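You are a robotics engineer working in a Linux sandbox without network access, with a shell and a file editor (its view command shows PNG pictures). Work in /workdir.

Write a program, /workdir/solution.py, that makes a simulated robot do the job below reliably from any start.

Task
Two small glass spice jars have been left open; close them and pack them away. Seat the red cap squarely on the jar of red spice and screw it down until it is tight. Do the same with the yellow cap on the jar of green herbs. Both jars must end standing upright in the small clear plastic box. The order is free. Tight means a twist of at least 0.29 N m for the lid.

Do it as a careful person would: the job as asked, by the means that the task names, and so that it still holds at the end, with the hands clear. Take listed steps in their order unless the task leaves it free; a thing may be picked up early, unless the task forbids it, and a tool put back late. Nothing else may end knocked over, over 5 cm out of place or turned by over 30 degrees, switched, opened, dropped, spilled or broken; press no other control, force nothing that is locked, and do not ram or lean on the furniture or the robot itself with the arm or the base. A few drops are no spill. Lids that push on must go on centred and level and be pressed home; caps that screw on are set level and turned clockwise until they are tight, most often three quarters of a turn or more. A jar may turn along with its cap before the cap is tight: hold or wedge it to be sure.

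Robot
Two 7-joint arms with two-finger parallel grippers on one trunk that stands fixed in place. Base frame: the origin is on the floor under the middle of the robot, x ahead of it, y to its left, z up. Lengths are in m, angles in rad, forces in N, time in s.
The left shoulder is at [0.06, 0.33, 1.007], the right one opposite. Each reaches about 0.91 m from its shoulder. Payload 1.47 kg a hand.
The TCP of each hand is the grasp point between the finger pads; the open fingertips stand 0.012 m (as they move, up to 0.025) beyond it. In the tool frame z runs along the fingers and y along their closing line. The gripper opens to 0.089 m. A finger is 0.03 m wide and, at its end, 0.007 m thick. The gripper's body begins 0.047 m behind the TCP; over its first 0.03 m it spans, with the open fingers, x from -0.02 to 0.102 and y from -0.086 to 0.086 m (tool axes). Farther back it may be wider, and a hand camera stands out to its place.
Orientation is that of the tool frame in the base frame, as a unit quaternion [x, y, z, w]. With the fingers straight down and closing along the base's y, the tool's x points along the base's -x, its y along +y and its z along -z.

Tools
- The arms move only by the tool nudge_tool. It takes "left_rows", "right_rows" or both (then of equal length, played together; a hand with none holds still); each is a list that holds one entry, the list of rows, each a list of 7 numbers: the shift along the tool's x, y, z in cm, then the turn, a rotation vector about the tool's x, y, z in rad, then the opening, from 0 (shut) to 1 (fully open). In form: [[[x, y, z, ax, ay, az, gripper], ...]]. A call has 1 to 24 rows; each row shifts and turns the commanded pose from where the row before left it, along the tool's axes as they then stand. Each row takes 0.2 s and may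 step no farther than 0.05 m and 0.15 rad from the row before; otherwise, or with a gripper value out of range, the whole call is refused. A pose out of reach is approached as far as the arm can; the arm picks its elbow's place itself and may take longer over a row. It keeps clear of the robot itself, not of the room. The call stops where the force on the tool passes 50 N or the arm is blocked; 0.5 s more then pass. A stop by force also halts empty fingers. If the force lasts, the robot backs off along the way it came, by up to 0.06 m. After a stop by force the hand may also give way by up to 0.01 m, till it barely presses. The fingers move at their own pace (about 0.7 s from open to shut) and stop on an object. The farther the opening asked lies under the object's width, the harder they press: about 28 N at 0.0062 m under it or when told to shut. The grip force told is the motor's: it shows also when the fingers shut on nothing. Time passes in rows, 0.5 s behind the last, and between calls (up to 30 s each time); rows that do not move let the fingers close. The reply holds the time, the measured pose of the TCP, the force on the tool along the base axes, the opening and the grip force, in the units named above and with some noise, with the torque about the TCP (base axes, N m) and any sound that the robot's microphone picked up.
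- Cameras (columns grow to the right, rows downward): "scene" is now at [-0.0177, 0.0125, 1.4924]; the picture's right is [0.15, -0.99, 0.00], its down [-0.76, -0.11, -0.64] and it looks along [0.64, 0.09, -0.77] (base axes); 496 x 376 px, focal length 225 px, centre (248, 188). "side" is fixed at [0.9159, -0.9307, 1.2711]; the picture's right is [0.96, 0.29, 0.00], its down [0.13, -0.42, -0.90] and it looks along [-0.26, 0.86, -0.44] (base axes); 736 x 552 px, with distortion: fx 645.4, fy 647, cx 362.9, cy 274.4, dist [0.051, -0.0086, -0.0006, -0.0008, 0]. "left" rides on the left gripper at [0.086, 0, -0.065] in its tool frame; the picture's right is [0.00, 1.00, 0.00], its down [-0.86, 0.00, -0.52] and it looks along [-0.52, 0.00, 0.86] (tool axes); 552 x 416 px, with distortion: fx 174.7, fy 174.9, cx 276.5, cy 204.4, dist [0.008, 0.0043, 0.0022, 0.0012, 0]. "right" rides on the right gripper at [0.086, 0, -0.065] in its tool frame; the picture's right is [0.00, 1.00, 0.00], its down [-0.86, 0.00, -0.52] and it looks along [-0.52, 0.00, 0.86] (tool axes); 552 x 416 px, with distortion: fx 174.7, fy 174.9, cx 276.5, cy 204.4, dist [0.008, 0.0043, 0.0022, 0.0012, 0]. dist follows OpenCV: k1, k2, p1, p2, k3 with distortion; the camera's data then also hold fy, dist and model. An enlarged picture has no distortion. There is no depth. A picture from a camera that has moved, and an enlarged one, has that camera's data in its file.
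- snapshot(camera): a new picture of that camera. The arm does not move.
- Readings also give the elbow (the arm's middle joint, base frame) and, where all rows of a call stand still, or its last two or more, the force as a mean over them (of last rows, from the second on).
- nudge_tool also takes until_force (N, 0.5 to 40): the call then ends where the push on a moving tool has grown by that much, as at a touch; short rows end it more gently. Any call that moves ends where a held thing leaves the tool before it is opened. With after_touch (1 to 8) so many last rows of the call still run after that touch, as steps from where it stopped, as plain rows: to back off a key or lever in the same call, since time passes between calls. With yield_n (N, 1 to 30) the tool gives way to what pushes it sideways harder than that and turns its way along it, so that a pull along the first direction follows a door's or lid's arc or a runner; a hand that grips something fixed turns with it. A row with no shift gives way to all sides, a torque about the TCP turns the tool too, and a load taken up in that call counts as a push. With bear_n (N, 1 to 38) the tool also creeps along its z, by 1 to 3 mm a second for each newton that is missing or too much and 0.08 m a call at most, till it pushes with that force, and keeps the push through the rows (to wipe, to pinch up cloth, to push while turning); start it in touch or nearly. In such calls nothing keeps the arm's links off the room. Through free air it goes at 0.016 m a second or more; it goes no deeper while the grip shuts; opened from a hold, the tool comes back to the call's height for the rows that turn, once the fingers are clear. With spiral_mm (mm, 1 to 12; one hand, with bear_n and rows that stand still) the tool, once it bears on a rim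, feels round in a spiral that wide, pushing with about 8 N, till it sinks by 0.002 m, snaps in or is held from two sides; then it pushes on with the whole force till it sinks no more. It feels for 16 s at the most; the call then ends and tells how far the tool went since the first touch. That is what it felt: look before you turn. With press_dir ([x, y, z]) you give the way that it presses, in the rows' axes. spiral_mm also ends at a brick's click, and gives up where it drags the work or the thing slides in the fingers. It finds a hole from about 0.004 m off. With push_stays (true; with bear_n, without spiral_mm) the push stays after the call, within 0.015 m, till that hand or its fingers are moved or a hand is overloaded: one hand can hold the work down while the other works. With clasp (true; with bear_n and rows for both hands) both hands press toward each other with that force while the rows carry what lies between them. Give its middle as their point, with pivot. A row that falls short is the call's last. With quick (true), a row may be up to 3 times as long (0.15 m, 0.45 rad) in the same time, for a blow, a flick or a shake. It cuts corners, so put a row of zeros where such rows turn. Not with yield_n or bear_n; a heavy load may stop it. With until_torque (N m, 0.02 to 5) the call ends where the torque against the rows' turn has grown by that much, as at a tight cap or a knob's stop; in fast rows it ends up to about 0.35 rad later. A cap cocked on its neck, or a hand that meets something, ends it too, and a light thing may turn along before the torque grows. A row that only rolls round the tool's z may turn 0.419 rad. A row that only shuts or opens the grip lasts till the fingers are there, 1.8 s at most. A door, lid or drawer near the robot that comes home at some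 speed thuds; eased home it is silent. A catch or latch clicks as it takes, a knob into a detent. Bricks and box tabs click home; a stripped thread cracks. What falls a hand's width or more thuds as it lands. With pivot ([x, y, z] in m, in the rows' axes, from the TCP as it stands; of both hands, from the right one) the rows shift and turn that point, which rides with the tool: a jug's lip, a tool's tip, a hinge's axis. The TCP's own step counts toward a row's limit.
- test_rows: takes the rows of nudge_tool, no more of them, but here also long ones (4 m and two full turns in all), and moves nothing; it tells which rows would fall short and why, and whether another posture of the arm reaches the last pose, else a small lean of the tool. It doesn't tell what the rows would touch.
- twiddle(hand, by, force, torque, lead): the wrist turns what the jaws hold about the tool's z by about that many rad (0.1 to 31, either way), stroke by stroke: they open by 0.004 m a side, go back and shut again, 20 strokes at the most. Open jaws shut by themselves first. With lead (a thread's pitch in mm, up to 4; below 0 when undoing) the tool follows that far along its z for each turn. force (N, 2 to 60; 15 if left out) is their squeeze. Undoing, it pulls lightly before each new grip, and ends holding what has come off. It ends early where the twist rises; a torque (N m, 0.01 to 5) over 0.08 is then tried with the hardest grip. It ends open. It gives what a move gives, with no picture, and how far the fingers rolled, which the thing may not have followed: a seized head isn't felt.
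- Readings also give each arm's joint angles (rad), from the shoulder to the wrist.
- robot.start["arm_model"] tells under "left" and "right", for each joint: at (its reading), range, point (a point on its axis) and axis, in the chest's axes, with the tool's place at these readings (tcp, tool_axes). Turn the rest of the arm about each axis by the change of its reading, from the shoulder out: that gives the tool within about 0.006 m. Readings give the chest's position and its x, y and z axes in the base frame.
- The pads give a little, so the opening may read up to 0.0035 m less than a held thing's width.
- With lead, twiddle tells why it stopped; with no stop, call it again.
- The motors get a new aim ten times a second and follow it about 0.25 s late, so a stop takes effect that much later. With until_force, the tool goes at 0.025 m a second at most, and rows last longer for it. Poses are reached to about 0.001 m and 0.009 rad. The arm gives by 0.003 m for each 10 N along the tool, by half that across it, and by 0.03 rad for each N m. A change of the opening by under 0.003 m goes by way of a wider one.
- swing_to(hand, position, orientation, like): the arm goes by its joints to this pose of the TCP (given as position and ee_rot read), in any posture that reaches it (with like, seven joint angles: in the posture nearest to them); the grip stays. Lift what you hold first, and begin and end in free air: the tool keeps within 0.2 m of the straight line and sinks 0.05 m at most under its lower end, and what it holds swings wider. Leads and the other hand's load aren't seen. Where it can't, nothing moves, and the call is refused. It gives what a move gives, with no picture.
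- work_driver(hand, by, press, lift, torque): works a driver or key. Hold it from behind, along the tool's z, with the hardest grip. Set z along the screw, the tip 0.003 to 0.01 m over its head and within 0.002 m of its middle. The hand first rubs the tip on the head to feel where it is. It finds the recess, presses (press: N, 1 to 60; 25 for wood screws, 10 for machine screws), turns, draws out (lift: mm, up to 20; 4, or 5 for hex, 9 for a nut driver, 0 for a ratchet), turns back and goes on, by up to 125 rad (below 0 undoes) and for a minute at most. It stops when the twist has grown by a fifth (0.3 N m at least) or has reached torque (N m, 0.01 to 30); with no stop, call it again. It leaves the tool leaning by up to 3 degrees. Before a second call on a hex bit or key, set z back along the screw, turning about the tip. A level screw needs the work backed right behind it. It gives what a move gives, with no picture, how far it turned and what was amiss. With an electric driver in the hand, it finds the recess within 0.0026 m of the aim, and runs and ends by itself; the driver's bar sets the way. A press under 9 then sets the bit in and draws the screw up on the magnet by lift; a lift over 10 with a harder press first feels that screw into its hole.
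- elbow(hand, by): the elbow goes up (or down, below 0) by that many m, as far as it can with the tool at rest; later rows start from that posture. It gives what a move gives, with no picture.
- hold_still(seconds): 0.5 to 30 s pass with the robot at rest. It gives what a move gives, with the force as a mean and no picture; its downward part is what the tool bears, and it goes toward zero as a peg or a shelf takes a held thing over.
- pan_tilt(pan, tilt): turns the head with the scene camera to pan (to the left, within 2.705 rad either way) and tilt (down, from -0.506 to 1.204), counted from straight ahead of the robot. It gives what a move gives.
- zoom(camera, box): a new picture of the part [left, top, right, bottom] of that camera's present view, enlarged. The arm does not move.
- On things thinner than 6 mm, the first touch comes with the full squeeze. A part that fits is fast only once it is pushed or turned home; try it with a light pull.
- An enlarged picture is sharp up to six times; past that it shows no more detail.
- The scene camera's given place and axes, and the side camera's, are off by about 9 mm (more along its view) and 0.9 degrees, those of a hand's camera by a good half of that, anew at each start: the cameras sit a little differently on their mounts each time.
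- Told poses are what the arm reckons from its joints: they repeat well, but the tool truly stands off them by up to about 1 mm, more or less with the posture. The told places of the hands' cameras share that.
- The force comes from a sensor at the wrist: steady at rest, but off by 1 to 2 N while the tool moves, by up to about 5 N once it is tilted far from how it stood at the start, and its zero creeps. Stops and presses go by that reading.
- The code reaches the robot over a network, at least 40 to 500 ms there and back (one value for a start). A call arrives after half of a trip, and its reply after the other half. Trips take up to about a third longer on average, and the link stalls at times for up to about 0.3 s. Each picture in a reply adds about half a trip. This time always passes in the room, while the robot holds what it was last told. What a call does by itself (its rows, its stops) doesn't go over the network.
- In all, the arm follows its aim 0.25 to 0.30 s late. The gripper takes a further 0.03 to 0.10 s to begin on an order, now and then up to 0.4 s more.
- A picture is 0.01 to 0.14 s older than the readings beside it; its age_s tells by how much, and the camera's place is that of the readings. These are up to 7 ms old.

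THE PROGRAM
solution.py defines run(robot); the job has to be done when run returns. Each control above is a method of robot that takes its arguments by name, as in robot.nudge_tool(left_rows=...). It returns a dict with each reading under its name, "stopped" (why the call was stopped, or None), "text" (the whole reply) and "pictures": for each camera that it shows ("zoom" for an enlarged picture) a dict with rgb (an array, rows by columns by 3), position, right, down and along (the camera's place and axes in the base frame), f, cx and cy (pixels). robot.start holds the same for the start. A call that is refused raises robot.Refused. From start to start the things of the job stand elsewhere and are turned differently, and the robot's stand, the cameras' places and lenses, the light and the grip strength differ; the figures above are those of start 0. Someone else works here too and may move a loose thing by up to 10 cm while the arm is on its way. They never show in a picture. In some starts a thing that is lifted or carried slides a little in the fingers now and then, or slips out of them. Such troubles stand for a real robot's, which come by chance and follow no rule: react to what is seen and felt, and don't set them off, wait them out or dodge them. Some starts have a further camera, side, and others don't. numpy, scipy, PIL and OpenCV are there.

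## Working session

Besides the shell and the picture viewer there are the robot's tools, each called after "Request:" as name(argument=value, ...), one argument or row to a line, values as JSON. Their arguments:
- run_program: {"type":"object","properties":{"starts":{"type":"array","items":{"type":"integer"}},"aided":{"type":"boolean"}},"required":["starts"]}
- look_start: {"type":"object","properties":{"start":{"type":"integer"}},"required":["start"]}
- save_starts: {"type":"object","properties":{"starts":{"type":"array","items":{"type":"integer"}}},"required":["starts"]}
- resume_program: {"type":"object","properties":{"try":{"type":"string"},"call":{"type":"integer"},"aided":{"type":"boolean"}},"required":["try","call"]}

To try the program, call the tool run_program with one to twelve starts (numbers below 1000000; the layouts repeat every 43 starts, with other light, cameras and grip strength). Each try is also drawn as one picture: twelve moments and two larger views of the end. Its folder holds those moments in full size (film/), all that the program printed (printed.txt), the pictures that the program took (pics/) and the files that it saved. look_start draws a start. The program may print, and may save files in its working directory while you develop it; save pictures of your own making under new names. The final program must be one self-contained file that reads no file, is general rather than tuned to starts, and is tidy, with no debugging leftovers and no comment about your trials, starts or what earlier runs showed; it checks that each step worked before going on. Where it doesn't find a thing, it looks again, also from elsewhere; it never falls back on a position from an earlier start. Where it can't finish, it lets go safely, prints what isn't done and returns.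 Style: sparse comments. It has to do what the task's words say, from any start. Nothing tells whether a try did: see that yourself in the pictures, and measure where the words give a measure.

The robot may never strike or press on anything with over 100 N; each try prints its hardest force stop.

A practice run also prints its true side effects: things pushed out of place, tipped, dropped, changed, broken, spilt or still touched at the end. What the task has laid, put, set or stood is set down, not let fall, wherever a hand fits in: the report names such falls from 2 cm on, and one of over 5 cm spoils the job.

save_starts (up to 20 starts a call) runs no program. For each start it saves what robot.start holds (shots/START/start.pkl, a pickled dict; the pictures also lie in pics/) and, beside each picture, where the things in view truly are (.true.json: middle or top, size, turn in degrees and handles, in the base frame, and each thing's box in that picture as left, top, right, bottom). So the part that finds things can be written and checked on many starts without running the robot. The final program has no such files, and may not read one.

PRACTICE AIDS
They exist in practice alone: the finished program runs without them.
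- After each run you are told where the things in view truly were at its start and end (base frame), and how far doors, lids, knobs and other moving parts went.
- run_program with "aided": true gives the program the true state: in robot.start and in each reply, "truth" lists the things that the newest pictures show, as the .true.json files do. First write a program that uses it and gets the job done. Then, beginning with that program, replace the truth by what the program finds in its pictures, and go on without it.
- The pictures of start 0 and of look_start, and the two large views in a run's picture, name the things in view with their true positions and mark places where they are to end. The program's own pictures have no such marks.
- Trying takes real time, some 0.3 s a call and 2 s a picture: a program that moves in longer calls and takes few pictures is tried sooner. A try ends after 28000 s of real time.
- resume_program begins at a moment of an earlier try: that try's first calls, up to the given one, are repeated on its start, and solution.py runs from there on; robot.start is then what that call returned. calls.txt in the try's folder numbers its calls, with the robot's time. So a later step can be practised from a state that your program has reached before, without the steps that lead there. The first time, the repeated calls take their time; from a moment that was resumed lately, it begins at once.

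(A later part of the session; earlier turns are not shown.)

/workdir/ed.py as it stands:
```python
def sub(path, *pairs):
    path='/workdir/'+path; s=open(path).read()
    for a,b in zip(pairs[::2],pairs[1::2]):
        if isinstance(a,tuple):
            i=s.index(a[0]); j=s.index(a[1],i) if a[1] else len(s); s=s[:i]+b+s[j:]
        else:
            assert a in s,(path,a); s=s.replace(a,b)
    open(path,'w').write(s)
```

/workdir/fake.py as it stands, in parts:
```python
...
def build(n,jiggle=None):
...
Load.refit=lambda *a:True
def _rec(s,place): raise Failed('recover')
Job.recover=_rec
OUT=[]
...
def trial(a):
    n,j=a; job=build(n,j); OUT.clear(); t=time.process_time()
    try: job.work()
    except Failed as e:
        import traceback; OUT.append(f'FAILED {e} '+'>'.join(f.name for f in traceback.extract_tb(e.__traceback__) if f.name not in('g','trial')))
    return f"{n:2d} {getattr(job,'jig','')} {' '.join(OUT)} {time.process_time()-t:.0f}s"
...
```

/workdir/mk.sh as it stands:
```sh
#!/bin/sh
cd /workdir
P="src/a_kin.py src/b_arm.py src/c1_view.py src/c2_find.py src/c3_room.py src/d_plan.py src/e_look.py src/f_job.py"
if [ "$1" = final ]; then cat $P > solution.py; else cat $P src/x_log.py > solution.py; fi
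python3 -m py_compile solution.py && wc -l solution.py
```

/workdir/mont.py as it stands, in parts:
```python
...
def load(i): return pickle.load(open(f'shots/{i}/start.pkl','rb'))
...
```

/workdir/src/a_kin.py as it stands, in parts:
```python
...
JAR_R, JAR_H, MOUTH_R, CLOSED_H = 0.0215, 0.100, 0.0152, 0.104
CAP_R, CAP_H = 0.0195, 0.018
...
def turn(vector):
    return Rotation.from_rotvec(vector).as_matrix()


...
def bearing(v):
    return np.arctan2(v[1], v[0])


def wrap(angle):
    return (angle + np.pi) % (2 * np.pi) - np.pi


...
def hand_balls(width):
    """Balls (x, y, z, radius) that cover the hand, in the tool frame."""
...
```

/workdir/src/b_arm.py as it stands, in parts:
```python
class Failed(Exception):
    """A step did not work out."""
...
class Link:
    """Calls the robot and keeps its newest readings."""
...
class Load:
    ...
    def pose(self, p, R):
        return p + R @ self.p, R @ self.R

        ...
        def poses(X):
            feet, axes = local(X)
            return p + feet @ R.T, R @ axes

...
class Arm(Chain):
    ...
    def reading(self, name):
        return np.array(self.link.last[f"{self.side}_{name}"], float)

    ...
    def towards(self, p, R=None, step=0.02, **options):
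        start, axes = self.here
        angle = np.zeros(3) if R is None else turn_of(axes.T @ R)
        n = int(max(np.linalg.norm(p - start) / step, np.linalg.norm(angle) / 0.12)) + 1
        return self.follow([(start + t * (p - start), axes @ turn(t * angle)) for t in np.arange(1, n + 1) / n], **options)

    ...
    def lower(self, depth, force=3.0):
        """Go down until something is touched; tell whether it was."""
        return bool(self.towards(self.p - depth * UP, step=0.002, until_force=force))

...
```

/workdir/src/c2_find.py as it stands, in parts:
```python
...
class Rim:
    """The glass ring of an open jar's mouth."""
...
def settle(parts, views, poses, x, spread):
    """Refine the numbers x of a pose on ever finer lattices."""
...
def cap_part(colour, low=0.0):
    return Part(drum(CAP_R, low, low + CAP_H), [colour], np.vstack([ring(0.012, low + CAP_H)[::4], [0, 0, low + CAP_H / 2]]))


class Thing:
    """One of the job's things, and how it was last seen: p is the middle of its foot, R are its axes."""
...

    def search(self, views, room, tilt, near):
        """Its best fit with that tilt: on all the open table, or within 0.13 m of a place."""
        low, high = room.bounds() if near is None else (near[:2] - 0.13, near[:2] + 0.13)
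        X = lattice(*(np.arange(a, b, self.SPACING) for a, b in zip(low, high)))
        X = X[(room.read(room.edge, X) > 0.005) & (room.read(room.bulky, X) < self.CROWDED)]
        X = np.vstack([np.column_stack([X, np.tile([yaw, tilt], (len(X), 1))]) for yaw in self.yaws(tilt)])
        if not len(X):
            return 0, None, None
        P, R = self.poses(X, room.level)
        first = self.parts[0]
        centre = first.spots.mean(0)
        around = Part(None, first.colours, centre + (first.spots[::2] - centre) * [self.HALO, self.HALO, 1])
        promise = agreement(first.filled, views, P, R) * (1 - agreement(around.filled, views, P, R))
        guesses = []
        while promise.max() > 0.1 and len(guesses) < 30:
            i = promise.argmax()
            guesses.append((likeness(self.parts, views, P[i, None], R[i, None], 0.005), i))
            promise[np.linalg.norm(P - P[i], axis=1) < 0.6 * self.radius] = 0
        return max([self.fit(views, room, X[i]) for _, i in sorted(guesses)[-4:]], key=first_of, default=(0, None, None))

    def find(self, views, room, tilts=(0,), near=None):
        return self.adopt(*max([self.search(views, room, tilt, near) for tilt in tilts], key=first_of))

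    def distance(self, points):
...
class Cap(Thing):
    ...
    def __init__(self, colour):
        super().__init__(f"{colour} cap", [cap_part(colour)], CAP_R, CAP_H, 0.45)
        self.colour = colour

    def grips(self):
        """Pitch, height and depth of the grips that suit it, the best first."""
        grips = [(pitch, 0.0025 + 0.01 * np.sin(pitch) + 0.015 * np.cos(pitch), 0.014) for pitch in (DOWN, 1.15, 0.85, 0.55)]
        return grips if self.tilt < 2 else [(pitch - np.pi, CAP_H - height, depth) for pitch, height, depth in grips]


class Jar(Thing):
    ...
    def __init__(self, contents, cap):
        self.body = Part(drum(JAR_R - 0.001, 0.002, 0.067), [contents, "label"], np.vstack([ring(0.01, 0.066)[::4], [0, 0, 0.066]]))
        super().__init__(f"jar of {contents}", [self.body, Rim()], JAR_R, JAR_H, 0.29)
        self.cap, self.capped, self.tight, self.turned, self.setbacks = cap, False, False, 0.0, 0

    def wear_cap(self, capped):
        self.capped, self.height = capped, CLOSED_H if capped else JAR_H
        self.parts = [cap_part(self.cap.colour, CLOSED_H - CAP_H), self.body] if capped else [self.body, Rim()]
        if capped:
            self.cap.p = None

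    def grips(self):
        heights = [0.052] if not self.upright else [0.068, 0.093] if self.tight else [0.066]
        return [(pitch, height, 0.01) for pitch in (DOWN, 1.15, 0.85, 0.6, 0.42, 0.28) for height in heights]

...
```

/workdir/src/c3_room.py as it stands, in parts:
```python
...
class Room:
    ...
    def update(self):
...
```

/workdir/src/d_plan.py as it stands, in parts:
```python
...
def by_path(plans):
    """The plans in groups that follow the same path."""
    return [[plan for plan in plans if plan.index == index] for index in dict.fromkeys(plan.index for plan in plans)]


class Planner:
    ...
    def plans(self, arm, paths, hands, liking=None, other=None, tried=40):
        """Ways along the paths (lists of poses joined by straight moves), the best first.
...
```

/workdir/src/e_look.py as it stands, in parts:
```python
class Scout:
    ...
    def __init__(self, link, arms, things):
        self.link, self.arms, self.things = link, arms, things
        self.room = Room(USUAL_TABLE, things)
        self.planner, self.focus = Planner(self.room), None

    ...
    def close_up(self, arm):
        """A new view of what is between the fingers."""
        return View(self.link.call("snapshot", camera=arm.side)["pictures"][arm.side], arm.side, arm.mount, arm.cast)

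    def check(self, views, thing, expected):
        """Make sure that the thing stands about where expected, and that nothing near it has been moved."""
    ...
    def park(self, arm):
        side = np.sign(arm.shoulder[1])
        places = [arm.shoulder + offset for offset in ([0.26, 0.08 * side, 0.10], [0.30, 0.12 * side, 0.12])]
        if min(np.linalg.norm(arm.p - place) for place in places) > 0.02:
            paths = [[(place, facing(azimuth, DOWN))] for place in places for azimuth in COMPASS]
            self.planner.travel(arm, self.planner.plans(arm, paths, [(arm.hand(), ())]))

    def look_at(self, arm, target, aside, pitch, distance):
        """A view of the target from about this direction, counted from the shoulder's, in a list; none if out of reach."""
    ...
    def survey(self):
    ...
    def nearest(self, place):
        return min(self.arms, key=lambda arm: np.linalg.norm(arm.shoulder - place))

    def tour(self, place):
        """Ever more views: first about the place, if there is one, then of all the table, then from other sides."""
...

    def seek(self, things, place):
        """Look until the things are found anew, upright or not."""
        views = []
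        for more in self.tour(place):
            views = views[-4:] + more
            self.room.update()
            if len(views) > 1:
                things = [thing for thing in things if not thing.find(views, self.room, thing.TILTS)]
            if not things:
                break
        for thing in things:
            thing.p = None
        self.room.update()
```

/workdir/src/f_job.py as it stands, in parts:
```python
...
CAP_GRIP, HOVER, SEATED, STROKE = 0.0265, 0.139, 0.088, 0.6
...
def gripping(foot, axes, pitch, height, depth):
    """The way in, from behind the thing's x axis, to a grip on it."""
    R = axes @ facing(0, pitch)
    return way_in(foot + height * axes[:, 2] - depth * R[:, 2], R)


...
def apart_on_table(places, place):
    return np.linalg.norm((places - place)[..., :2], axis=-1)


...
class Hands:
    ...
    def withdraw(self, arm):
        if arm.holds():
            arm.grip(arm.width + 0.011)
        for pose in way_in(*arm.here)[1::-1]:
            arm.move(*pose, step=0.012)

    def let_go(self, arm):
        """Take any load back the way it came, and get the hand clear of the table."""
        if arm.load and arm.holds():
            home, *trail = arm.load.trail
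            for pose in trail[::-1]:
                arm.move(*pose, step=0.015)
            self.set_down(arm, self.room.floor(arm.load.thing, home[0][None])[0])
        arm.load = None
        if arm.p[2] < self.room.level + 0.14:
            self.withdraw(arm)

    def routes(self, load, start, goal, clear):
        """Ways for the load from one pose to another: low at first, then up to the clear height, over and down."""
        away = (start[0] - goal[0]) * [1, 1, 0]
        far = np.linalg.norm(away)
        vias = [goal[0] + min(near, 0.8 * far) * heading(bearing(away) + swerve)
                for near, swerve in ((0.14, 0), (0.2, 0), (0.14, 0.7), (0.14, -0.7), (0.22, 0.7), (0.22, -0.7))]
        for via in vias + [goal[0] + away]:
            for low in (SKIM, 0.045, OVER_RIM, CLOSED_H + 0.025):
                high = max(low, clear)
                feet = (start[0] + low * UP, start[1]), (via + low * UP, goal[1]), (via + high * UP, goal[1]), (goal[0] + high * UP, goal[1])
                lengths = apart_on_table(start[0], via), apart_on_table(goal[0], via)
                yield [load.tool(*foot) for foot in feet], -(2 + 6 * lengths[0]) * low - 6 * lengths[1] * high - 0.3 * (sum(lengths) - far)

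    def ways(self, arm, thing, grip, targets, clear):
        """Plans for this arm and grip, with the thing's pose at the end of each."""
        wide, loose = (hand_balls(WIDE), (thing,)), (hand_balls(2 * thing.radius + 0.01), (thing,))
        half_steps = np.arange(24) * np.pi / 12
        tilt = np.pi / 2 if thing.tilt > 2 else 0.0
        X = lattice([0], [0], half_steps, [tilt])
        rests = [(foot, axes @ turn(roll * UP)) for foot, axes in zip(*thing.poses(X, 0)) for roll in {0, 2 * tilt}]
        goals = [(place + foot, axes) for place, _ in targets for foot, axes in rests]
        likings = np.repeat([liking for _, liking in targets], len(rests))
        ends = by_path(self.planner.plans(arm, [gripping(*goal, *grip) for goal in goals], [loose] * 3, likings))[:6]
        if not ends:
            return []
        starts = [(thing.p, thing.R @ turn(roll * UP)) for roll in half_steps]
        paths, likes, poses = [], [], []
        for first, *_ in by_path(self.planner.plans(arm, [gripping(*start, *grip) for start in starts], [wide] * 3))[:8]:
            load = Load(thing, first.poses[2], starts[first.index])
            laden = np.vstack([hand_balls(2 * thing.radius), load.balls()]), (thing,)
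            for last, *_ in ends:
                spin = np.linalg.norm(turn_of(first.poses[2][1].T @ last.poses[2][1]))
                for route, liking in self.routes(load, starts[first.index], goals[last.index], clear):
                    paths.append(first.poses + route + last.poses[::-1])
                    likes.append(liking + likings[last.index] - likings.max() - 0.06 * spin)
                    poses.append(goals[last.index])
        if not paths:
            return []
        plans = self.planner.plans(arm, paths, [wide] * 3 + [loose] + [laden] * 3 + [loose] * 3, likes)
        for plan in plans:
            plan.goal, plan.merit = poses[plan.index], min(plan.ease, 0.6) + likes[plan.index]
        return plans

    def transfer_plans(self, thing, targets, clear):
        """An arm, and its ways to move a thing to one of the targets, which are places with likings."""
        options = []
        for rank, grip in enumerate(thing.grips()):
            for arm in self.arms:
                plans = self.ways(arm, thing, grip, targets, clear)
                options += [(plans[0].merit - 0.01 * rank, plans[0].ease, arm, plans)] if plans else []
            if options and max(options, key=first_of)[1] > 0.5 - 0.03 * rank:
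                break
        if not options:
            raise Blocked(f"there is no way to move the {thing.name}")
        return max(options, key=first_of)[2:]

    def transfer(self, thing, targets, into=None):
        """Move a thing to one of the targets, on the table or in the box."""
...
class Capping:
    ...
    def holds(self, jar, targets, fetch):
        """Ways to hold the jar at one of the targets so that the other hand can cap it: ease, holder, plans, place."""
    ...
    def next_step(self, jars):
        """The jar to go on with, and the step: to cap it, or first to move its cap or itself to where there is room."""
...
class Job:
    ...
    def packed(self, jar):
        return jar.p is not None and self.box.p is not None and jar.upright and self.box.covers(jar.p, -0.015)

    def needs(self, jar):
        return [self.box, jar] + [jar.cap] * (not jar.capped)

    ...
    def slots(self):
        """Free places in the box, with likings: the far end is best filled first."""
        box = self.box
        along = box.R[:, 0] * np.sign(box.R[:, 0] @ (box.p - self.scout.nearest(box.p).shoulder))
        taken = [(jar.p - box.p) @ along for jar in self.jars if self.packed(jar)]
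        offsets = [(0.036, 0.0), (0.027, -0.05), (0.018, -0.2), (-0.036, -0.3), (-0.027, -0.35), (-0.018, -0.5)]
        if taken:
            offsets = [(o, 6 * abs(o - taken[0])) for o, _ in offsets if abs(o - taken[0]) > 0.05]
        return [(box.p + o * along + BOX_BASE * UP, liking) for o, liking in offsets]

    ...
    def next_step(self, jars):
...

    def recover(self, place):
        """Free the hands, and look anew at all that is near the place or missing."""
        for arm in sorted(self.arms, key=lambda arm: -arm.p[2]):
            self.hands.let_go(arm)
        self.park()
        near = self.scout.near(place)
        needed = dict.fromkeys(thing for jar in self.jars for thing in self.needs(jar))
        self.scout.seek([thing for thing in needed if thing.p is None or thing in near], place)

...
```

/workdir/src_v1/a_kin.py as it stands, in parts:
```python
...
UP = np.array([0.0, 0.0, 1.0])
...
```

```bash
cd /workdir && cat > t16.py <<'E'
from fake import *
print=print_
for n in map(int,sys.argv[1:]):
    job=build(n); a,b=job.jars; arm=job.arms[1]; job.park()
    a.wear_cap(True); a.tight=True; b.wear_cap(True); b.tight=True
    a.p=job.slots()[0][0]
    print(n,'box dist',apart_on_table(job.box.p,arm.shoulder),'axis vs radial',np.degrees(wrap(2*(bearing(job.box.R[:,0])-bearing(job.box.p-arm.shoulder)))/2))
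    T=job.slots(); loose=(hand_balls(0.053),(b,))
    for g in b.grips():
        goals=[(p,turn(y*UP)) for p,_ in T for y in np.arange(24)*np.pi/12]
        e=job.scout.planner.plans(arm,[gripping(*x,*g) for x in goals],[loose]*3)
        s=job.scout.planner.plans(arm,[gripping(b.p,turn(y*UP),*g) for y in np.arange(24)*np.pi/12],[loose]*3)
        w=job.hands.ways(arm,b,g,T,OVER_RIM)
        print('  ',np.round(g,3),[(int(x[0].index//24),int(x[0].index%24*15),round(float(x[0].ease),2)) for x in by_path(e)[:4]],len(by_path(s)),round(float(w[0].ease),2) if w else None)
E
OMP_NUM_THREADS=1 python3 t16.py 0 33 4
```

```text
0 box dist 0.8571512176973208 axis vs radial -28.923741480464404
   [1.57 0.07 0.01] [] 0 None
   [1.57 0.09 0.01] [] 0 None
   [1.15 0.07 0.01] [] 10 None
   [1.15 0.09 0.01] [] 10 None
   [0.85 0.07 0.01] [(0, 15, 0.36), (0, 0, 0.3), (1, 0, 0.3), (0, 30, 0.3)] 10 0.36
   [0.85 0.09 0.01] [(0, 0, 0.75), (0, 345, 0.73), (1, 345, 0.73), (0, 330, 0.73)] 10 0.75
   [0.6  0.07 0.01] [(0, 330, 0.29), (1, 330, 0.29), (2, 330, 0.29), (0, 15, 0.28)] 10 0.28
   [0.6  0.09 0.01] [(0, 0, 0.77), (0, 345, 0.74), (1, 345, 0.74), (0, 315, 0.74)] 10 0.77
   [0.42 0.07 0.01] [(1, 330, 0.27), (0, 330, 0.27), (2, 330, 0.27), (0, 45, 0.19)] 10 0.27
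   [0.42 0.09 0.01] [(0, 0, 0.78), (0, 345, 0.73), (1, 345, 0.73), (0, 315, 0.73)] 10 0.78
   [0.28 0.07 0.01] [(1, 330, 0.25), (0, 330, 0.25), (2, 330, 0.25), (1, 45, 0.14)] 9 0.25
   [0.28 0.09 0.01] [(0, 0, 0.77), (0, 330, 0.74), (0, 345, 0.74), (1, 315, 0.74)] 10 0.77
33 box dist 0.8844964633055352 axis vs radial -18.368834288512108
   [1.57 0.07 0.01] [] 23 None
   [1.57 0.09 0.01] [] 24 None
   [1.15 0.07 0.01] [] 16 None
   [1.15 0.09 0.01] [] 15 None
   [0.85 0.07 0.01] [(0, 30, 0.36), (0, 15, 0.3), (1, 15, 0.3), (0, 345, 0.3)] 14 0.36
   [0.85 0.09 0.01] [(0, 15, 0.75), (0, 0, 0.73), (1, 0, 0.73), (0, 345, 0.73)] 14 0.75
   [0.6  0.07 0.01] [(0, 345, 0.29), (1, 345, 0.29), (2, 345, 0.29), (0, 30, 0.28)] 13 0.29
   [0.6  0.09 0.01] [(0, 15, 0.77), (0, 0, 0.74), (1, 0, 0.74), (0, 330, 0.74)] 13 0.77
   [0.42 0.07 0.01] [(0, 345, 0.27), (1, 345, 0.27), (2, 345, 0.27), (0, 30, 0.19)] 13 0.27
   [0.42 0.09 0.01] [(0, 15, 0.78), (1, 0, 0.73), (0, 330, 0.73), (0, 0, 0.73)] 13 0.78
   [0.28 0.07 0.01] [(0, 345, 0.25), (2, 345, 0.25), (1, 345, 0.25), (1, 45, 0.13)] 12 0.25
   [0.28 0.09 0.01] [(0, 15, 0.77), (0, 0, 0.74), (0, 330, 0.74), (1, 330, 0.74)] 12 0.74
4 box dist 0.810217292582675 axis vs radial -54.17427155616785
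   [1.57 0.07 0.01] [] 24 None
   [1.57 0.09 0.01] [] 24 None
   [1.15 0.07 0.01] [(0, 0, 0.36), (0, 345, 0.32), (1, 345, 0.32), (0, 15, 0.29)] 20 0.36
   [1.15 0.09 0.01] [(0, 345, 0.68), (0, 0, 0.49), (0, 15, 0.41), (0, 30, 0.41)] 19 0.68
   [0.85 0.07 0.01] [(0, 0, 0.33), (0, 345, 0.31), (1, 345, 0.31), (0, 30, 0.27)] 16 0.33
   [0.85 0.09 0.01] [(0, 330, 0.74), (0, 315, 0.72), (1, 315, 0.72), (2, 315, 0.71)] 15 0.74
   [0.6  0.07 0.01] [(0, 30, 0.25), (0, 0, 0.26), (0, 315, 0.27), (1, 315, 0.27)] 14 0.26
   [0.6  0.09 0.01] [(0, 330, 0.75), (0, 315, 0.72), (1, 315, 0.72), (2, 315, 0.72)] 14 0.75
   [0.42 0.07 0.01] [(0, 315, 0.24), (0, 30, 0.21), (1, 315, 0.24), (2, 315, 0.24)] 14 0.24
   [0.42 0.09 0.01] [(0, 330, 0.74), (1, 315, 0.73), (0, 345, 0.72), (2, 315, 0.73)] 14 0.74
   [0.28 0.07 0.01] [(0, 45, 0.22), (1, 30, 0.17), (0, 315, 0.2), (1, 315, 0.2)] 14 0.22
   [0.28 0.09 0.01] [(0, 345, 0.76), (0, 330, 0.75), (1, 330, 0.75), (0, 315, 0.74)] 14 0.76
```

```bash
cd /workdir && python3 - <<'E'
from ed import sub
sub('src/f_job.py',
'''                    likes.append(liking + likings[last.index] - likings.max() - 0.06 * spin)
                    poses.append(goals[last.index])
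''','''                    likes.append(liking + likings[last.index] - 0.06 * spin)
                    endings.append(last.index)
''','''paths, likes, poses = [], [], []''','''paths, likes, endings = [], [], []''',
'''        likings = np.repeat([liking for _, liking in targets], len(rests))
''','''        likings = np.repeat([liking for _, liking in targets], len(rests))
        likings -= likings.max()
''',
'''            plan.goal, plan.merit = poses[plan.index], min(plan.ease, 0.6) + likes[plan.index]
''','''            plan.goal, plan.merit = goals[endings[plan.index]], min(plan.ease, 0.6) + likes[plan.index]
''',
'''[(plans[0].merit - 0.01 * rank, plans[0].ease, arm, plans)] if plans else []
            if options and max(options, key=first_of)[1] > 0.5 - 0.03 * rank:''','''[(plans[0].merit - 0.01 * rank, arm, plans)] if plans else []
            if options and max(options, key=first_of)[0] > 0.33 - 0.03 * rank:''',
'''        return max(options, key=first_of)[2:]

    def transfer(''','''        return max(options, key=first_of)[1:]

    def transfer(''',
"(-0.036, -0.3), (-0.027, -0.35), (-0.018, -0.5)","(-0.036, -0.5), (-0.027, -0.55), (-0.018, -0.7)")
sub('fake.py','job=build(n,j); OUT.clear(); t=time.process_time()','job=build(n,j); OUT.clear(); t=time.process_time()')
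E
(OMP_NUM_THREADS=1 python3 fake.py - > fake_all.txt 2>&1 &) ; sleep 5; echo started
```

```text
started
```

```bash
cd /workdir && python3 - <<'E'
from ed import sub
sub('src/f_job.py',
('    def let_go(','    def routes('),'''    def let_go(self, arm):
        """Take any load back the way it came, set it down, and get the hand clear of the table."""
        if arm.load:
            while len(arm.load.trail) > 1 and arm.holds() and not arm.towards(*arm.load.trail.pop(), step=0.015):
                pass
            if arm.holds():
                arm.lower(0.15)
            arm.load = None
        if arm.holds() or arm.p[2] < self.room.level + 0.14:
            try:
                self.withdraw(arm)
            except Failed:
                arm.towards(arm.p + 0.1 * UP, step=0.01, until_force=10)

''',
('    def recover(',None),'''    def review(self):
        """Look from two sides whether the packed jars still stand in the box."""
        box, arm = self.box, self.scout.nearest(self.box.p)
        views = self.scout.look_at(arm, box.p, 0.5, 1.1, 0.3) + self.scout.look_at(arm, box.p, -0.5, 1.1, 0.3)
        for thing in [box] + [jar for jar in self.jars if self.packed(jar)]:
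            self.scout.check(views, thing, thing.p)

    def free_hands(self):
        for arm in sorted(self.arms, key=lambda arm: -arm.p[2]):
            self.hands.let_go(arm)
        self.park()

    def missing(self):
        return [thing for jar in self.jars for thing in self.needs(jar) if thing.p is None]

    def advance(self):
        """Do the next step; tell whether there was one left."""
        self.park()
        jars = [jar for jar in self.jars if not self.done(jar) and jar.setbacks < 6
                and all(thing.p is not None for thing in self.needs(jar))]
        if jars:
            jar, step = self.next_step(jars)
            jar.setbacks += 1
            step()
            jar.setbacks -= 1
        elif self.missing():
            raise Failed(f"the {self.missing()[0].name} is nowhere to be seen")
        else:
            self.review()
        return bool(jars)

    def work(self):
        self.scout.survey()
        troubles, unsure = 0, bool(self.missing())
        for _ in range(40):
            try:
                if unsure:
                    self.free_hands()
                    self.scout.seek(self.missing())
                    unsure = False
                if not self.advance():
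                    return
            except Failed as why:
                troubles, unsure = troubles + 1, True
                if troubles > 10:
                    raise
                print(f"Looking again: {why}.")

    def report(self):
        for jar in self.jars:
            if not jar.tight:
                print(f"Not done: the {jar.cap.name} is not tight on the {jar.name}.")
            if not self.packed(jar):
                print(f"Not done: the {jar.name} does not stand in the box.")


def run(robot):
    job = Job(robot)
    for stage in (job.work, job.free_hands):
        try:
            stage()
        except Failed as why:
            print(f"Stopping: {why}.")
    job.report()
''',
'''    def needs(self, jar):''','''    def done(self, jar):
        return jar.tight and self.packed(jar)

    def needs(self, jar):''')
sub('src/e_look.py',
('    def seek(',None),'''    def seek(self, missing):
        """Look until the missing things, and all near the place last worked at, are found anew, upright or not."""
        near = [] if self.focus is None else self.near(self.focus)
        things, views = [thing for thing in self.things if thing in missing + near], []
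        for more in self.tour(self.focus):
            views = views[-4:] + more
            self.room.update()
            if len(views) > 1:
                things = [thing for thing in things if not thing.find(views, self.room, thing.TILTS)]
            if not things:
                break
        for thing in things:
            thing.p = None
        self.room.update()
''')
sub('src/c2_find.py',
'''    def find(self, views, room, tilts=(0,), near=None):
        return self.adopt(*max([self.search(views, room, tilt, near) for tilt in tilts], key=first_of))
''','''    def find(self, views, room, tilts=(0,)):
        return self.adopt(*max([self.search(views, room, tilt) for tilt in tilts], key=first_of))
''',"def search(self, views, room, tilt, near):","def search(self, views, room, tilt, near=None):",
'''        self.colour = colour

''','''        self.colour, self.worn = colour, False

    def find(self, views, room, tilts=(0,)):
        return self.worn or super().find(views, room, tilts)

''',
('''        super().__init__(f"jar of''','    def grips(self):\n        heights'),'''        self.top = cap_part(cap.colour, CLOSED_H - CAP_H)
        super().__init__(f"jar of {contents}", [self.body, Rim()], JAR_R, JAR_H, 0.29)
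        self.cap, self.tight, self.turned, self.setbacks = cap, False, 0.0, 0

    capped = property(lambda self: self.cap.worn)

    def wear_cap(self, worn):
        self.cap.worn, self.height = worn, CLOSED_H if worn else JAR_H
        self.parts = [self.top, self.body] if worn else [self.body, Rim()]
        if worn:
            self.cap.p = None

    def find(self, views, room, tilts=(0,)):
        """A cap that is not tight may have come off, and one that is missing may have landed on the jar."""
        if self.tight or self.cap.p is not None:
            return super().find(views, room, tilts)
        fits = []
        for worn in (False, True):
            self.wear_cap(worn)
            fits.append(max([self.search(views, room, tilt) for tilt in tilts], key=first_of))
        fit, p, R = max(fits, key=first_of)
        self.wear_cap(fit > self.least and likeness([self.top], views, p[None], R[None], 0.005) > self.cap.least)
        return self.adopt(fit, p, R)

''')
E
cat > src/x_log.py <<'E'


# ---- development logging ----
import time, traceback, pickle
np.set_printoptions(precision=1, suppress=True, linewidth=200)
DEV = dict(n=0, truth=[], link=None, snaps=[])
def say(*a):
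    with open('log.txt', 'a') as f: print(f"[{DEV['link'].last['t']:4.0f} #{DEV['n']} s{len(DEV['snaps']) - 1}]", *a, file=f)
_print = print
def print(*a): say('PRINT', *a); _print(*a)
_call = Link.call
def call(self, name, **k):
    DEV['link'] = self
    try: r = _call(self, name, **k)
    except Failed as e:
        say('REFUSED', name, e, [round(x, 2) for x in self.last[k['hand'] + '_joint angles']] if 'like' in k else '', [round(x, 2) for x in k.get('like', [])], k.get('hand')); raise
    DEV['n'] += 1
    if r.get('truth'): DEV['truth'] = r['truth']
    if name == 'snapshot':
        arms = DEV['job'].arms
        DEV['snaps'].append(dict(t=self.last['t'], side=k['camera'], pic=r['pictures'][k['camera']], truth=r.get('truth'), tag=None,
            state={a.side: (a.q, a.width, a.p, a.R, a.mount, a.cast) for a in arms}, level=DEV['job'].room.level))
    if name == 'swing_to' and np.abs(np.array(k['like']) - r[k['hand'] + '_joint angles']).max() > 0.3:
        say('POSTURE', k['hand'], [round(x, 2) for x in k['like']], [round(x, 2) for x in r[k['hand'] + '_joint angles']])
    extra = [l for l in r['text'].split('\n') if l and not any(l.startswith(x) for x in ('t:', 'left_', 'right_', 'chest', 'head', 'truth')) and 'allow a turn' not in l and 'changed by as much' not in l and 'torque grew' not in l and name != 'snapshot']
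    if extra: say('   text', name, [e[:170] for e in extra])
    return r
Link.call = call
def true_of(thing, near):
    key = {'jar of spice': 'paprika', 'jar of herbs': 'oregano', 'box': 'food box'}.get(thing.name, 'lid')
    c = [t for t in DEV['truth'] if t['name'].startswith(key) and 'centre' in t]
    c.sort(key=lambda t: np.linalg.norm(np.array(t['centre']) - near))
    return c[0] if c else None
def err(thing, p, R=np.eye(3)):
    t = true_of(thing, p) if p is not None else None
    if t is None: return '-'
    if isinstance(thing, Box): return f"{(p - t['centre'])[:2] * 1000} yaw {(np.degrees(bearing(R[:, 0])) - t['yaw'] + 90) % 180 - 90:.1f}"
    h = CAP_H if isinstance(thing, Cap) else JAR_H
    return f"{(p + R[:, 2] * h / 2 - t['centre']) * 1000} tilt {t['tilt']}/{np.degrees(np.arccos(min(R[2, 2], 1))):.0f}"
_likeness = likeness
def likeness(*a):
    r = _likeness(*a); DEV['fit'] = r; return r
_adopt = Thing.adopt
def adopt(self, fit, p, R):
    DEV['fit'] = fit; return _adopt(self, fit, p, R)
Thing.adopt = adopt
def wrap_(cls, name, after=None, before=None):
    f = getattr(cls, name)
    def g(self, *a, **k):
        t = time.process_time()
        if before: before(self, *a, **k)
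        r = f(self, *a, **k)
        if after:
            m = after(self, r, *a, **k)
            if m: say(name, m, f'({time.process_time() - t:.0f}s)' if time.process_time() - t > 4 else '')
        return r
    setattr(cls, name, g)
def tag(*a): DEV['snaps'][-1]['tag'] = a
wrap_(Thing, 'confirm', lambda s, r, v, room: f"{s.name} {'' if r else 'FALSE '}{DEV['fit']:.2f} {err(s, s.p, s.R)}", lambda s, v, room: tag('confirm', s.name, getattr(s, 'capped', False), s.p))
wrap_(Thing, 'strayed', lambda s, r, v, room: r and f"{s.name} {err(s, s.p, s.R)}")
wrap_(Thing, 'find', lambda s, r, v, room, *a: type(s) is not Jar and f"{s.name} {'' if r else 'FALSE '}{DEV['fit']:.2f} {err(s, s.p, s.R)}")
wrap_(Jar, 'find', lambda s, r, v, room, *a: f"{s.name}{'*' * int(s.capped)} {'' if r else 'FALSE '}{DEV['fit']:.2f} {err(s, s.p, s.R)}")
wrap_(Jar, 'mouth', lambda s, r, v: (DEV.update(mouth=r), f"{err(s, r - JAR_H * UP)} body {(r - JAR_H * UP - s.p) * 1000}")[1], lambda s, v: tag('mouth', s.name, s.p))
wrap_(Load, 'refit', lambda s, r, arm, v: f"{s.thing.name} {'' if r else 'FALSE '}{DEV['fit']:.2f} d {(s.p - DEV['lp']) * 1000} err {err(s.thing, *s.pose(*arm.here))}",
      lambda s, arm, v: (DEV.update(lp=s.p), tag('refit', s.thing.name, arm.side, s.p, s.R)))
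def _take(s, r, arm, th, *a):
    R = r.poses[2][1]; m = f"{th.name} {arm.side} pitch {np.degrees(np.arcsin(np.clip(-R[2, 2], -1, 1))):.0f} z {(arm.p[2] - s.room.level) * 1000:.0f}"
    if hasattr(r, 'goal'): m += f" move {apart_on_table(r.goal[0], th.p) * 100:.0f}cm lift {(r.poses[3][0][2] - r.poses[2][0][2]) * 100:.0f}"
    return m + f" ease {r.ease:.2f} w {arm.width} F {arm.reading('gripper_force')} force {arm.reading('force')}"
wrap_(Hands, 'take', _take)
wrap_(Capping, 'seat', lambda s, r, c, jar, m: f"z {(c.p[2] - jar.p[2] - CAP_GRIP) * 1000:.1f} force {c.reading('force')} err {err(jar, jar.p)}")
wrap_(Arm, 'lower', lambda s, r, *a: f"{r} z {(s.p[2] - DEV['job'].room.level) * 1000:.1f}")
TW = []
def _tw(s, r): TW.append(f"{np.degrees(bearing(s.R[:, 0])):.0f}:{r:.2f}" + (f"/{np.linalg.norm(s.reading('force')[:2]):.0f}N" if np.linalg.norm(s.reading('force')[:2]) > 5 else ''))
wrap_(Arm, 'twist', _tw)
def _screwed(s, r, c, jar, az):
    m = f"turned {jar.turned:.2f} z {(c.p[2] - jar.p[2] - CAP_GRIP) * 1000:.1f} " + ' '.join(TW)
    if DEV['truth'] and 'mouth' in DEV:
        v = s.scout.close_up(c.other); tag('seated', jar.name, DEV['mouth'])
        x = settle([jar.top], [v], lambda X: (X, np.tile(np.eye(3), (len(X), 1, 1))), DEV['mouth'] - JAR_H * UP, [0.006, 0.006, 0.004])
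        m += f" | cap-mouth {(x + JAR_H * UP - DEV['mouth']) @ turn(az * UP) * 1000}"
    return m
wrap_(Capping, 'screw', _screwed, before=lambda *a: TW.clear())
wrap_(Scout, 'survey', lambda s, r: f"level {s.room.level:.4f}")
wrap_(Scout, 'look_at', lambda s, r, arm, *a: '' if r else f'{arm.side} FAILED {a}')
_init = Job.__init__
def init(self, robot):
    _init(self, robot); DEV['job'] = self; DEV['link'] = self.scout.link
Job.__init__ = init
_run = run
def run(robot):
    try:
        _run(robot)
    except Exception:
        say('ABORT', traceback.format_exc(limit=-3)); _print(traceback.format_exc(limit=0))
    say('cpu', round(time.process_time()))
    pickle.dump(DEV['snaps'], open('snaps.pkl', 'wb'))
E
python3 - <<'E'
from ed import sub
sub('fake.py',"def _rec(s,place): raise Failed('recover')\nJob.recover=_rec","class Stop(Exception): pass\ndef _rec(s): raise Stop('recover')\nJob.free_hands=_rec\nJob.review=lambda s:None","except Failed as e:","except (Failed,Stop) as e:")
E
./mk.sh; df -h /workdir | tail -1; du -sh runs; cat fake_all.txt
```

```text
1677 solution.py
/dev/vda        252G  2.1G   80G   3% /
353M	runs
 0  spi:l10(1.00) red:r90(1.00) spi:r34h99>60cm^2(0.90) | her:r10(0.53) yel:l90(0.40) her:r49h101>65cm^2(0.67) | 70s
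 1  her:l10(0.64) yel:r90(0.53) her:r90h103>38cm^2(0.97) | spi:l10(1.00) red:r90(0.51) spi:r90h103>26cm^2(0.63) | 41s
```

Request:
run_program(
  starts=[0,1,6,27],
  aided=true,
)

```text
start 0: the program crashed; ended at 71 s after 37 calls; force stops 0; side effects: none; picture: runs/015_start0/film.png
truly, at the start (base frame, m): paprika jar middle [0.527, 0.078, 0.81], turned -32.0 degrees; oregano jar middle [0.521, 0.211, 0.81], turned -173.0 degrees; food box top [0.917, -0.346, 0.764], turned -30.0 degrees; lid middle [0.431, 0.12, 0.769], turned -45.0 degrees; serving plate middle [0.619, 0.371, 0.772], turned -45.0 degrees; lid middle [0.643, -0.106, 0.769], turned -45.0 degrees
truly, at the end (base frame, m): paprika jar middle [0.527, 0.078, 0.81], turned -32.0 degrees; oregano jar middle [0.521, 0.211, 0.81], turned -173.0 degrees; serving plate middle [0.619, 0.371, 0.772], turned -45.0 degrees; spare potato middle [0.734, 0.606, 0.781], turned 15.0 degrees; spare potato middle [0.762, 0.58, 0.78], turned 75.0 degrees; potato bowl middle [0.76, 0.605, 0.795], turned -45.0 degrees; spare potato middle [0.773, 0.617, 0.782], turned -45.0 degrees; dial middle [0.839, 0.394, 0.808], turned to 0.0 degrees (shut 0.0, open 355.0); kitchen timer middle [0.839, 0.394, 0.777], turned -33.0 degrees; onion middle [0.919, 0.495, 0.799], turned -5.0 degrees; garlic bulb middle [0.997, 0.467, 0.786], turned -35.0 degrees
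truly, parts that move: less heat key slides from 0 (shut) to 2 (open) mm: -0 at the start, -0 to -0 on the way, -0 at the end; left table drawer slides from 0 (shut) to 320 (open) mm: 0 at the start, 0 to 0 on the way, 0 at the end; dial turns from 0 (shut) to 355 (open) degrees: 0 at the start, 0 to 0 on the way, 0 at the end
Traceback (most recent call last):
  File "solution.py", line 1673, in run
    _run(robot)
    ~~~~^^^^^^^
  File "solution.py", line 1577, in run
    stage()
    ~~~~~^^
  File "solution.py", line 1549, in work
    self.scout.survey()
    ~~~~~~~~~~~~~~~~~^^
  File "solution.py", line 1632, in g
    r = f(self, *a, **k)
  File "solution.py", line 1071, in survey
    thing.find(views, self.room)
    ~~~~~~~~~~^^^^^^^^^^^^^^^^^^
  File "solution.py", line 1635, in g
    if m: say(name, m, f'({time.process_time() - t:.0f}s)' if time.process_time() - t > 4 else '')
          ~~~^^^^^^^^^^^^^^^^^^^^^^^^^^^^^^^^^^^^^^^^^^^^^^^^^^^^^^^^^^^^^^^^^^^^^^^^^^^^^^^^^^^^^
  File "solution.py", line 1588, in say
    with open('log.txt', 'a') as f: print(f"[{DEV['link'].last['t']:4.0f} #{DEV['n']} s{len(DEV['snaps']) - 1}]", *a, file=f)
                                    ~~~~~^^^^^^^^^^^^^^^^^^^^^^^^^^^^^^^^^^^^^^^^^^^^^^^^^^^^^^^^^^^^^^^^^^^^^^^^^^^^^^^^^^^^
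TypeError: print() got an unexpected keyword argument 'file'

During handling of the above exception, another exception occurred:

Traceback (most recent call last):
  File "solution.py", line 1675, in run
    say('ABORT', traceback.format_exc(limit=-3)); _print(traceback.format_exc(limit=0))
    ~~~^^^^^^^^^^^^^^^^^^^^^^^^^^^^^^^^^^^^^^^^^
  File "solution.py", line 1588, in say
    with open('log.txt', 'a') as f: print(f"[{DEV['link'].last['t']:4.0f} #{DEV['n']} s{len(DEV['snaps']) - 1}]", *a, file=f)
                                    ~~~~~^^^^^^^^^^^^^^^^^^^^^^^^^^^^^^^^^^^^^^^^^^^^^^^^^^^^^^^^^^^^^^^^^^^^^^^^^^^^^^^^^^^^
TypeError: print() got an unexpected keyword argument 'file'

start 1: the program crashed; ended at 38 s after 21 calls; force stops 0; side effects: none; picture: runs/015_start1/film.png
truly, at the start (base frame, m): paprika jar middle [0.299, -0.413, 0.81], turned -68.0 degrees; oregano jar middle [0.369, -0.345, 0.81], turned 123.0 degrees; food box top [0.34, -0.702, 0.764], turned 99.0 degrees; lid middle [0.34, -0.17, 0.769], turned -90.0 degrees; lid middle [0.33, -0.48, 0.769], turned -90.0 degrees; serving plate middle [0.65, -0.125, 0.772], turned -90.0 degrees; food box middle [0.34, -0.702, 0.79], turned 99.0 degrees; less heat key middle [0.565, -0.75, 0.822], slid to -0.0 (shut 0.0, open 0.002); glass pan lid middle [0.645, -0.44, 0.796], turned -60.0 degrees; left table drawer middle [0.449, -0.35, 0.661], slid to 0.0 (shut 0.0, open 0.32)
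truly, at the end (base frame, m): paprika jar middle [0.299, -0.413, 0.81], turned -68.0 degrees; oregano jar middle [0.369, -0.345, 0.81], turned 123.0 degrees; food box top [0.34, -0.702, 0.764], turned 99.0 degrees; lid middle [0.33, -0.48, 0.769], turned -90.0 degrees; food box middle [0.34, -0.702, 0.79], turned 99.0 degrees; glass pan lid middle [0.645, -0.44, 0.796], turned -60.0 degrees
truly, parts that move: less heat key slides from 0 (shut) to 2 (open) mm: -0 at the start, -0 to -0 on the way, -0 at the end; left table drawer slides from 0 (shut) to 320 (open) mm: 0 at the start, 0 to 0 on the way, 0 at the end; more heat key slides from 0 (shut) to 2 (open) mm: -0 at the start, -0 to -0 on the way, -0 at the end; hob power key slides from 0 (shut) to 2 (open) mm: -0 at the start, -0 to -0 on the way, -0 at the end; dial turns from 0 (shut) to 355 (open) degrees: 0 at the start, 0 to 0 on the way, 0 at the end
Traceback (most recent call last):
  File "solution.py", line 1673, in run
    _run(robot)
    ~~~~^^^^^^^
  File "solution.py", line 1577, in run
    stage()
    ~~~~~^^
  File "solution.py", line 1549, in work
    self.scout.survey()
    ~~~~~~~~~~~~~~~~~^^
  File "solution.py", line 1632, in g
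    r = f(self, *a, **k)
  File "solution.py", line 1059, in survey
    views += self.look_at(arm, middle, *direction)
             ~~~~~~~~~~~~^^^^^^^^^^^^^^^^^^^^^^^^^
  File "solution.py", line 1635, in g
    if m: say(name, m, f'({time.process_time() - t:.0f}s)' if time.process_time() - t > 4 else '')
          ~~~^^^^^^^^^^^^^^^^^^^^^^^^^^^^^^^^^^^^^^^^^^^^^^^^^^^^^^^^^^^^^^^^^^^^^^^^^^^^^^^^^^^^^
  File "solution.py", line 1588, in say
    with open('log.txt', 'a') as f: print(f"[{DEV['link'].last['t']:4.0f} #{DEV['n']} s{len(DEV['snaps']) - 1}]", *a, file=f)
                                    ~~~~~^^^^^^^^^^^^^^^^^^^^^^^^^^^^^^^^^^^^^^^^^^^^^^^^^^^^^^^^^^^^^^^^^^^^^^^^^^^^^^^^^^^^
TypeError: print() got an unexpected keyword argument 'file'

During handling of the above exception, another exception occurred:

Traceback (most recent call last):
  File "solution.py", line 1675, in run
    say('ABORT', traceback.format_exc(limit=-3)); _print(traceback.format_exc(limit=0))
    ~~~^^^^^^^^^^^^^^^^^^^^^^^^^^^^^^^^^^^^^^^^^
  File "solution.py", line 1588, in say
    with open('log.txt', 'a') as f: print(f"[{DEV['link'].last['t']:4.0f} #{DEV['n']} s{len(DEV['snaps']) - 1}]", *a, file=f)
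                                    ~~~~~^^^^^^^^^^^^^^^^^^^^^^^^^^^^^^^^^^^^^^^^^^^^^^^^^^^^^^^^^^^^^^^^^^^^^^^^^^^^^^^^^^^^
TypeError: print() got an unexpected keyword argument 'file'

start 6: the program crashed; ended at 77 s after 42 calls; force stops 0; side effects: none; picture: runs/015_start6/film.png
truly, at the start (base frame, m): paprika jar middle [0.533, -0.003, 0.81], turned -151.0 degrees; oregano jar middle [0.46, 0.12, 0.81], turned -150.0 degrees; food box top [0.728, -0.149, 0.764], turned 143.0 degrees; lid middle [0.396, 0.156, 0.769], turned -45.0 degrees; serving plate middle [0.583, 0.407, 0.772], turned -45.0 degrees; lid middle [0.608, -0.07, 0.769], turned -45.0 degrees; left table drawer middle [0.6, 0.106, 0.661], slid to 0.0 (shut 0.0, open 0.32); food box middle [0.728, -0.149, 0.79], turned 143.0 degrees; glass pan lid middle [0.802, 0.181, 0.796], turned -15.0 degrees
truly, at the end (base frame, m): paprika jar middle [0.533, -0.003, 0.81], turned -151.0 degrees; oregano jar middle [0.46, 0.12, 0.81], turned -150.0 degrees; food box top [0.728, -0.149, 0.764], turned 143.0 degrees; serving plate middle [0.583, 0.407, 0.772], turned -45.0 degrees; spare potato middle [0.727, 0.616, 0.78], turned 75.0 degrees; spare potato middle [0.699, 0.642, 0.781], turned 15.0 degrees; potato bowl middle [0.725, 0.64, 0.795], turned -45.0 degrees; dial middle [0.804, 0.43, 0.808], turned to 0.0 degrees (shut 0.0, open 355.0); spare potato middle [0.737, 0.653, 0.782], turned -45.0 degrees; kitchen timer middle [0.804, 0.43, 0.777], turned -33.0 degrees; onion middle [0.884, 0.531, 0.799], turned -5.0 degrees; garlic bulb middle [0.961, 0.502, 0.786], turned -35.0 degrees; glass pan lid middle [0.802, 0.181, 0.796], turned -15.0 degrees
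truly, parts that move: left table drawer slides from 0 (shut) to 320 (open) mm: 0 at the start, 0 to 0 on the way, 0 at the end; less heat key slides from 0 (shut) to 2 (open) mm: -0 at the start, -0 to -0 on the way, -0 at the end; more heat key slides from 0 (shut) to 2 (open) mm: -0 at the start, -0 to -0 on the way, -0 at the end; dial turns from 0 (shut) to 355 (open) degrees: 0 at the start, 0 to 0 on the way, 0 at the end
Traceback (most recent call last):
  File "solution.py", line 1673, in run
    _run(robot)
    ~~~~^^^^^^^
  File "solution.py", line 1577, in run
    stage()
    ~~~~~^^
  File "solution.py", line 1549, in work
    self.scout.survey()
    ~~~~~~~~~~~~~~~~~^^
  File "solution.py", line 1632, in g
    r = f(self, *a, **k)
  File "solution.py", line 1071, in survey
    thing.find(views, self.room)
    ~~~~~~~~~~^^^^^^^^^^^^^^^^^^
  File "solution.py", line 1635, in g
    if m: say(name, m, f'({time.process_time() - t:.0f}s)' if time.process_time() - t > 4 else '')
          ~~~^^^^^^^^^^^^^^^^^^^^^^^^^^^^^^^^^^^^^^^^^^^^^^^^^^^^^^^^^^^^^^^^^^^^^^^^^^^^^^^^^^^^^
  File "solution.py", line 1588, in say
    with open('log.txt', 'a') as f: print(f"[{DEV['link'].last['t']:4.0f} #{DEV['n']} s{len(DEV['snaps']) - 1}]", *a, file=f)
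                                    ~~~~~^^^^^^^^^^^^^^^^^^^^^^^^^^^^^^^^^^^^^^^^^^^^^^^^^^^^^^^^^^^^^^^^^^^^^^^^^^^^^^^^^^^^
TypeError: print() got an unexpected keyword argument 'file'

During handling of the above exception, another exception occurred:

Traceback (most recent call last):
  File "solution.py", line 1675, in run
    say('ABORT', traceback.format_exc(limit=-3)); _print(traceback.format_exc(limit=0))
    ~~~^^^^^^^^^^^^^^^^^^^^^^^^^^^^^^^^^^^^^^^^^
  File "solution.py", line 1588, in say
    with open('log.txt', 'a') as f: print(f"[{DEV['link'].last['t']:4.0f} #{DEV['n']} s{len(DEV['snaps']) - 1}]", *a, file=f)
                                    ~~~~~^^^^^^^^^^^^^^^^^^^^^^^^^^^^^^^^^^^^^^^^^^^^^^^^^^^^^^^^^^^^^^^^^^^^^^^^^^^^^^^^^^^^
TypeError: print() got an unexpected keyword argument 'file'

start 27: the program crashed; ended at 50 s after 33 calls; force stops 0; side effects: none; picture: runs/015_start27/film.png
truly, at the start (base frame, m): paprika jar middle [0.465, -0.066, 0.81], turned 105.0 degrees; oregano jar middle [0.53, 0.183, 0.81], turned -118.0 degrees; food box top [0.607, -0.316, 0.764], turned -159.0 degrees; lid middle [0.53, 0.02, 0.769], turned -90.0 degrees; food box middle [0.607, -0.316, 0.79], turned -159.0 degrees; lid middle [0.54, 0.33, 0.769], turned -90.0 degrees; less heat key middle [0.765, -0.25, 0.822], slid to -0.0 (shut 0.0, open 0.002); more heat key middle [0.764, -0.36, 0.822], slid to -0.0 (shut 0.0, open 0.002)
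truly, at the end (base frame, m): paprika jar middle [0.465, -0.066, 0.81], turned 105.0 degrees; oregano jar middle [0.53, 0.183, 0.81], turned -118.0 degrees; food box top [0.607, -0.316, 0.764], turned -159.0 degrees; lid middle [0.54, 0.33, 0.769], turned -90.0 degrees; serving plate middle [0.85, 0.375, 0.772], turned -90.0 degrees; food box middle [0.607, -0.316, 0.79], turned -159.0 degrees
truly, parts that move: less heat key slides from 0 (shut) to 2 (open) mm: -0 at the start, -0 to -0 on the way, -0 at the end; more heat key slides from 0 (shut) to 2 (open) mm: -0 at the start, -0 to -0 on the way, -0 at the end; hob power key slides from 0 (shut) to 2 (open) mm: -0 at the start, -0 to -0 on the way, -0 at the end; right table drawer slides from 0 (shut) to 320 (open) mm: 0 at the start, 0 to 0 on the way, 0 at the end; left table drawer slides from 0 (shut) to 320 (open) mm: 0 at the start, 0 to 0 on the way, 0 at the end
Traceback (most recent call last):
  File "solution.py", line 1673, in run
    _run(robot)
    ~~~~^^^^^^^
  File "solution.py", line 1577, in run
    stage()
    ~~~~~^^
  File "solution.py", line 1549, in work
    self.scout.survey()
    ~~~~~~~~~~~~~~~~~^^
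  File "solution.py", line 1632, in g
    r = f(self, *a, **k)
  File "solution.py", line 1071, in survey
    thing.find(views, self.room)
    ~~~~~~~~~~^^^^^^^^^^^^^^^^^^
  File "solution.py", line 1635, in g
    if m: say(name, m, f'({time.process_time() - t:.0f}s)' if time.process_time() - t > 4 else '')
          ~~~^^^^^^^^^^^^^^^^^^^^^^^^^^^^^^^^^^^^^^^^^^^^^^^^^^^^^^^^^^^^^^^^^^^^^^^^^^^^^^^^^^^^^
  File "solution.py", line 1588, in say
    with open('log.txt', 'a') as f: print(f"[{DEV['link'].last['t']:4.0f} #{DEV['n']} s{len(DEV['snaps']) - 1}]", *a, file=f)
                                    ~~~~~^^^^^^^^^^^^^^^^^^^^^^^^^^^^^^^^^^^^^^^^^^^^^^^^^^^^^^^^^^^^^^^^^^^^^^^^^^^^^^^^^^^^
TypeError: print() got an unexpected keyword argument 'file'

During handling of the above exception, another exception occurred:

Traceback (most recent call last):
  File "solution.py", line 1675, in run
    say('ABORT', traceback.format_exc(limit=-3)); _print(traceback.format_exc(limit=0))
    ~~~^^^^^^^^^^^^^^^^^^^^^^^^^^^^^^^^^^^^^^^^^
  File "solution.py", line 1588, in say
    with open('log.txt', 'a') as f: print(f"[{DEV['link'].last['t']:4.0f} #{DEV['n']} s{len(DEV['snaps']) - 1}]", *a, file=f)
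                                    ~~~~~^^^^^^^^^^^^^^^^^^^^^^^^^^^^^^^^^^^^^^^^^^^^^^^^^^^^^^^^^^^^^^^^^^^^^^^^^^^^^^^^^^^^
TypeError: print() got an unexpected keyword argument 'file'
```

```bash
cd /workdir && sed -i "s/as f: print(f/as f: _print(f/" src/x_log.py && ./mk.sh && rm -rf runs/015*
```

```text
1677 solution.py
```

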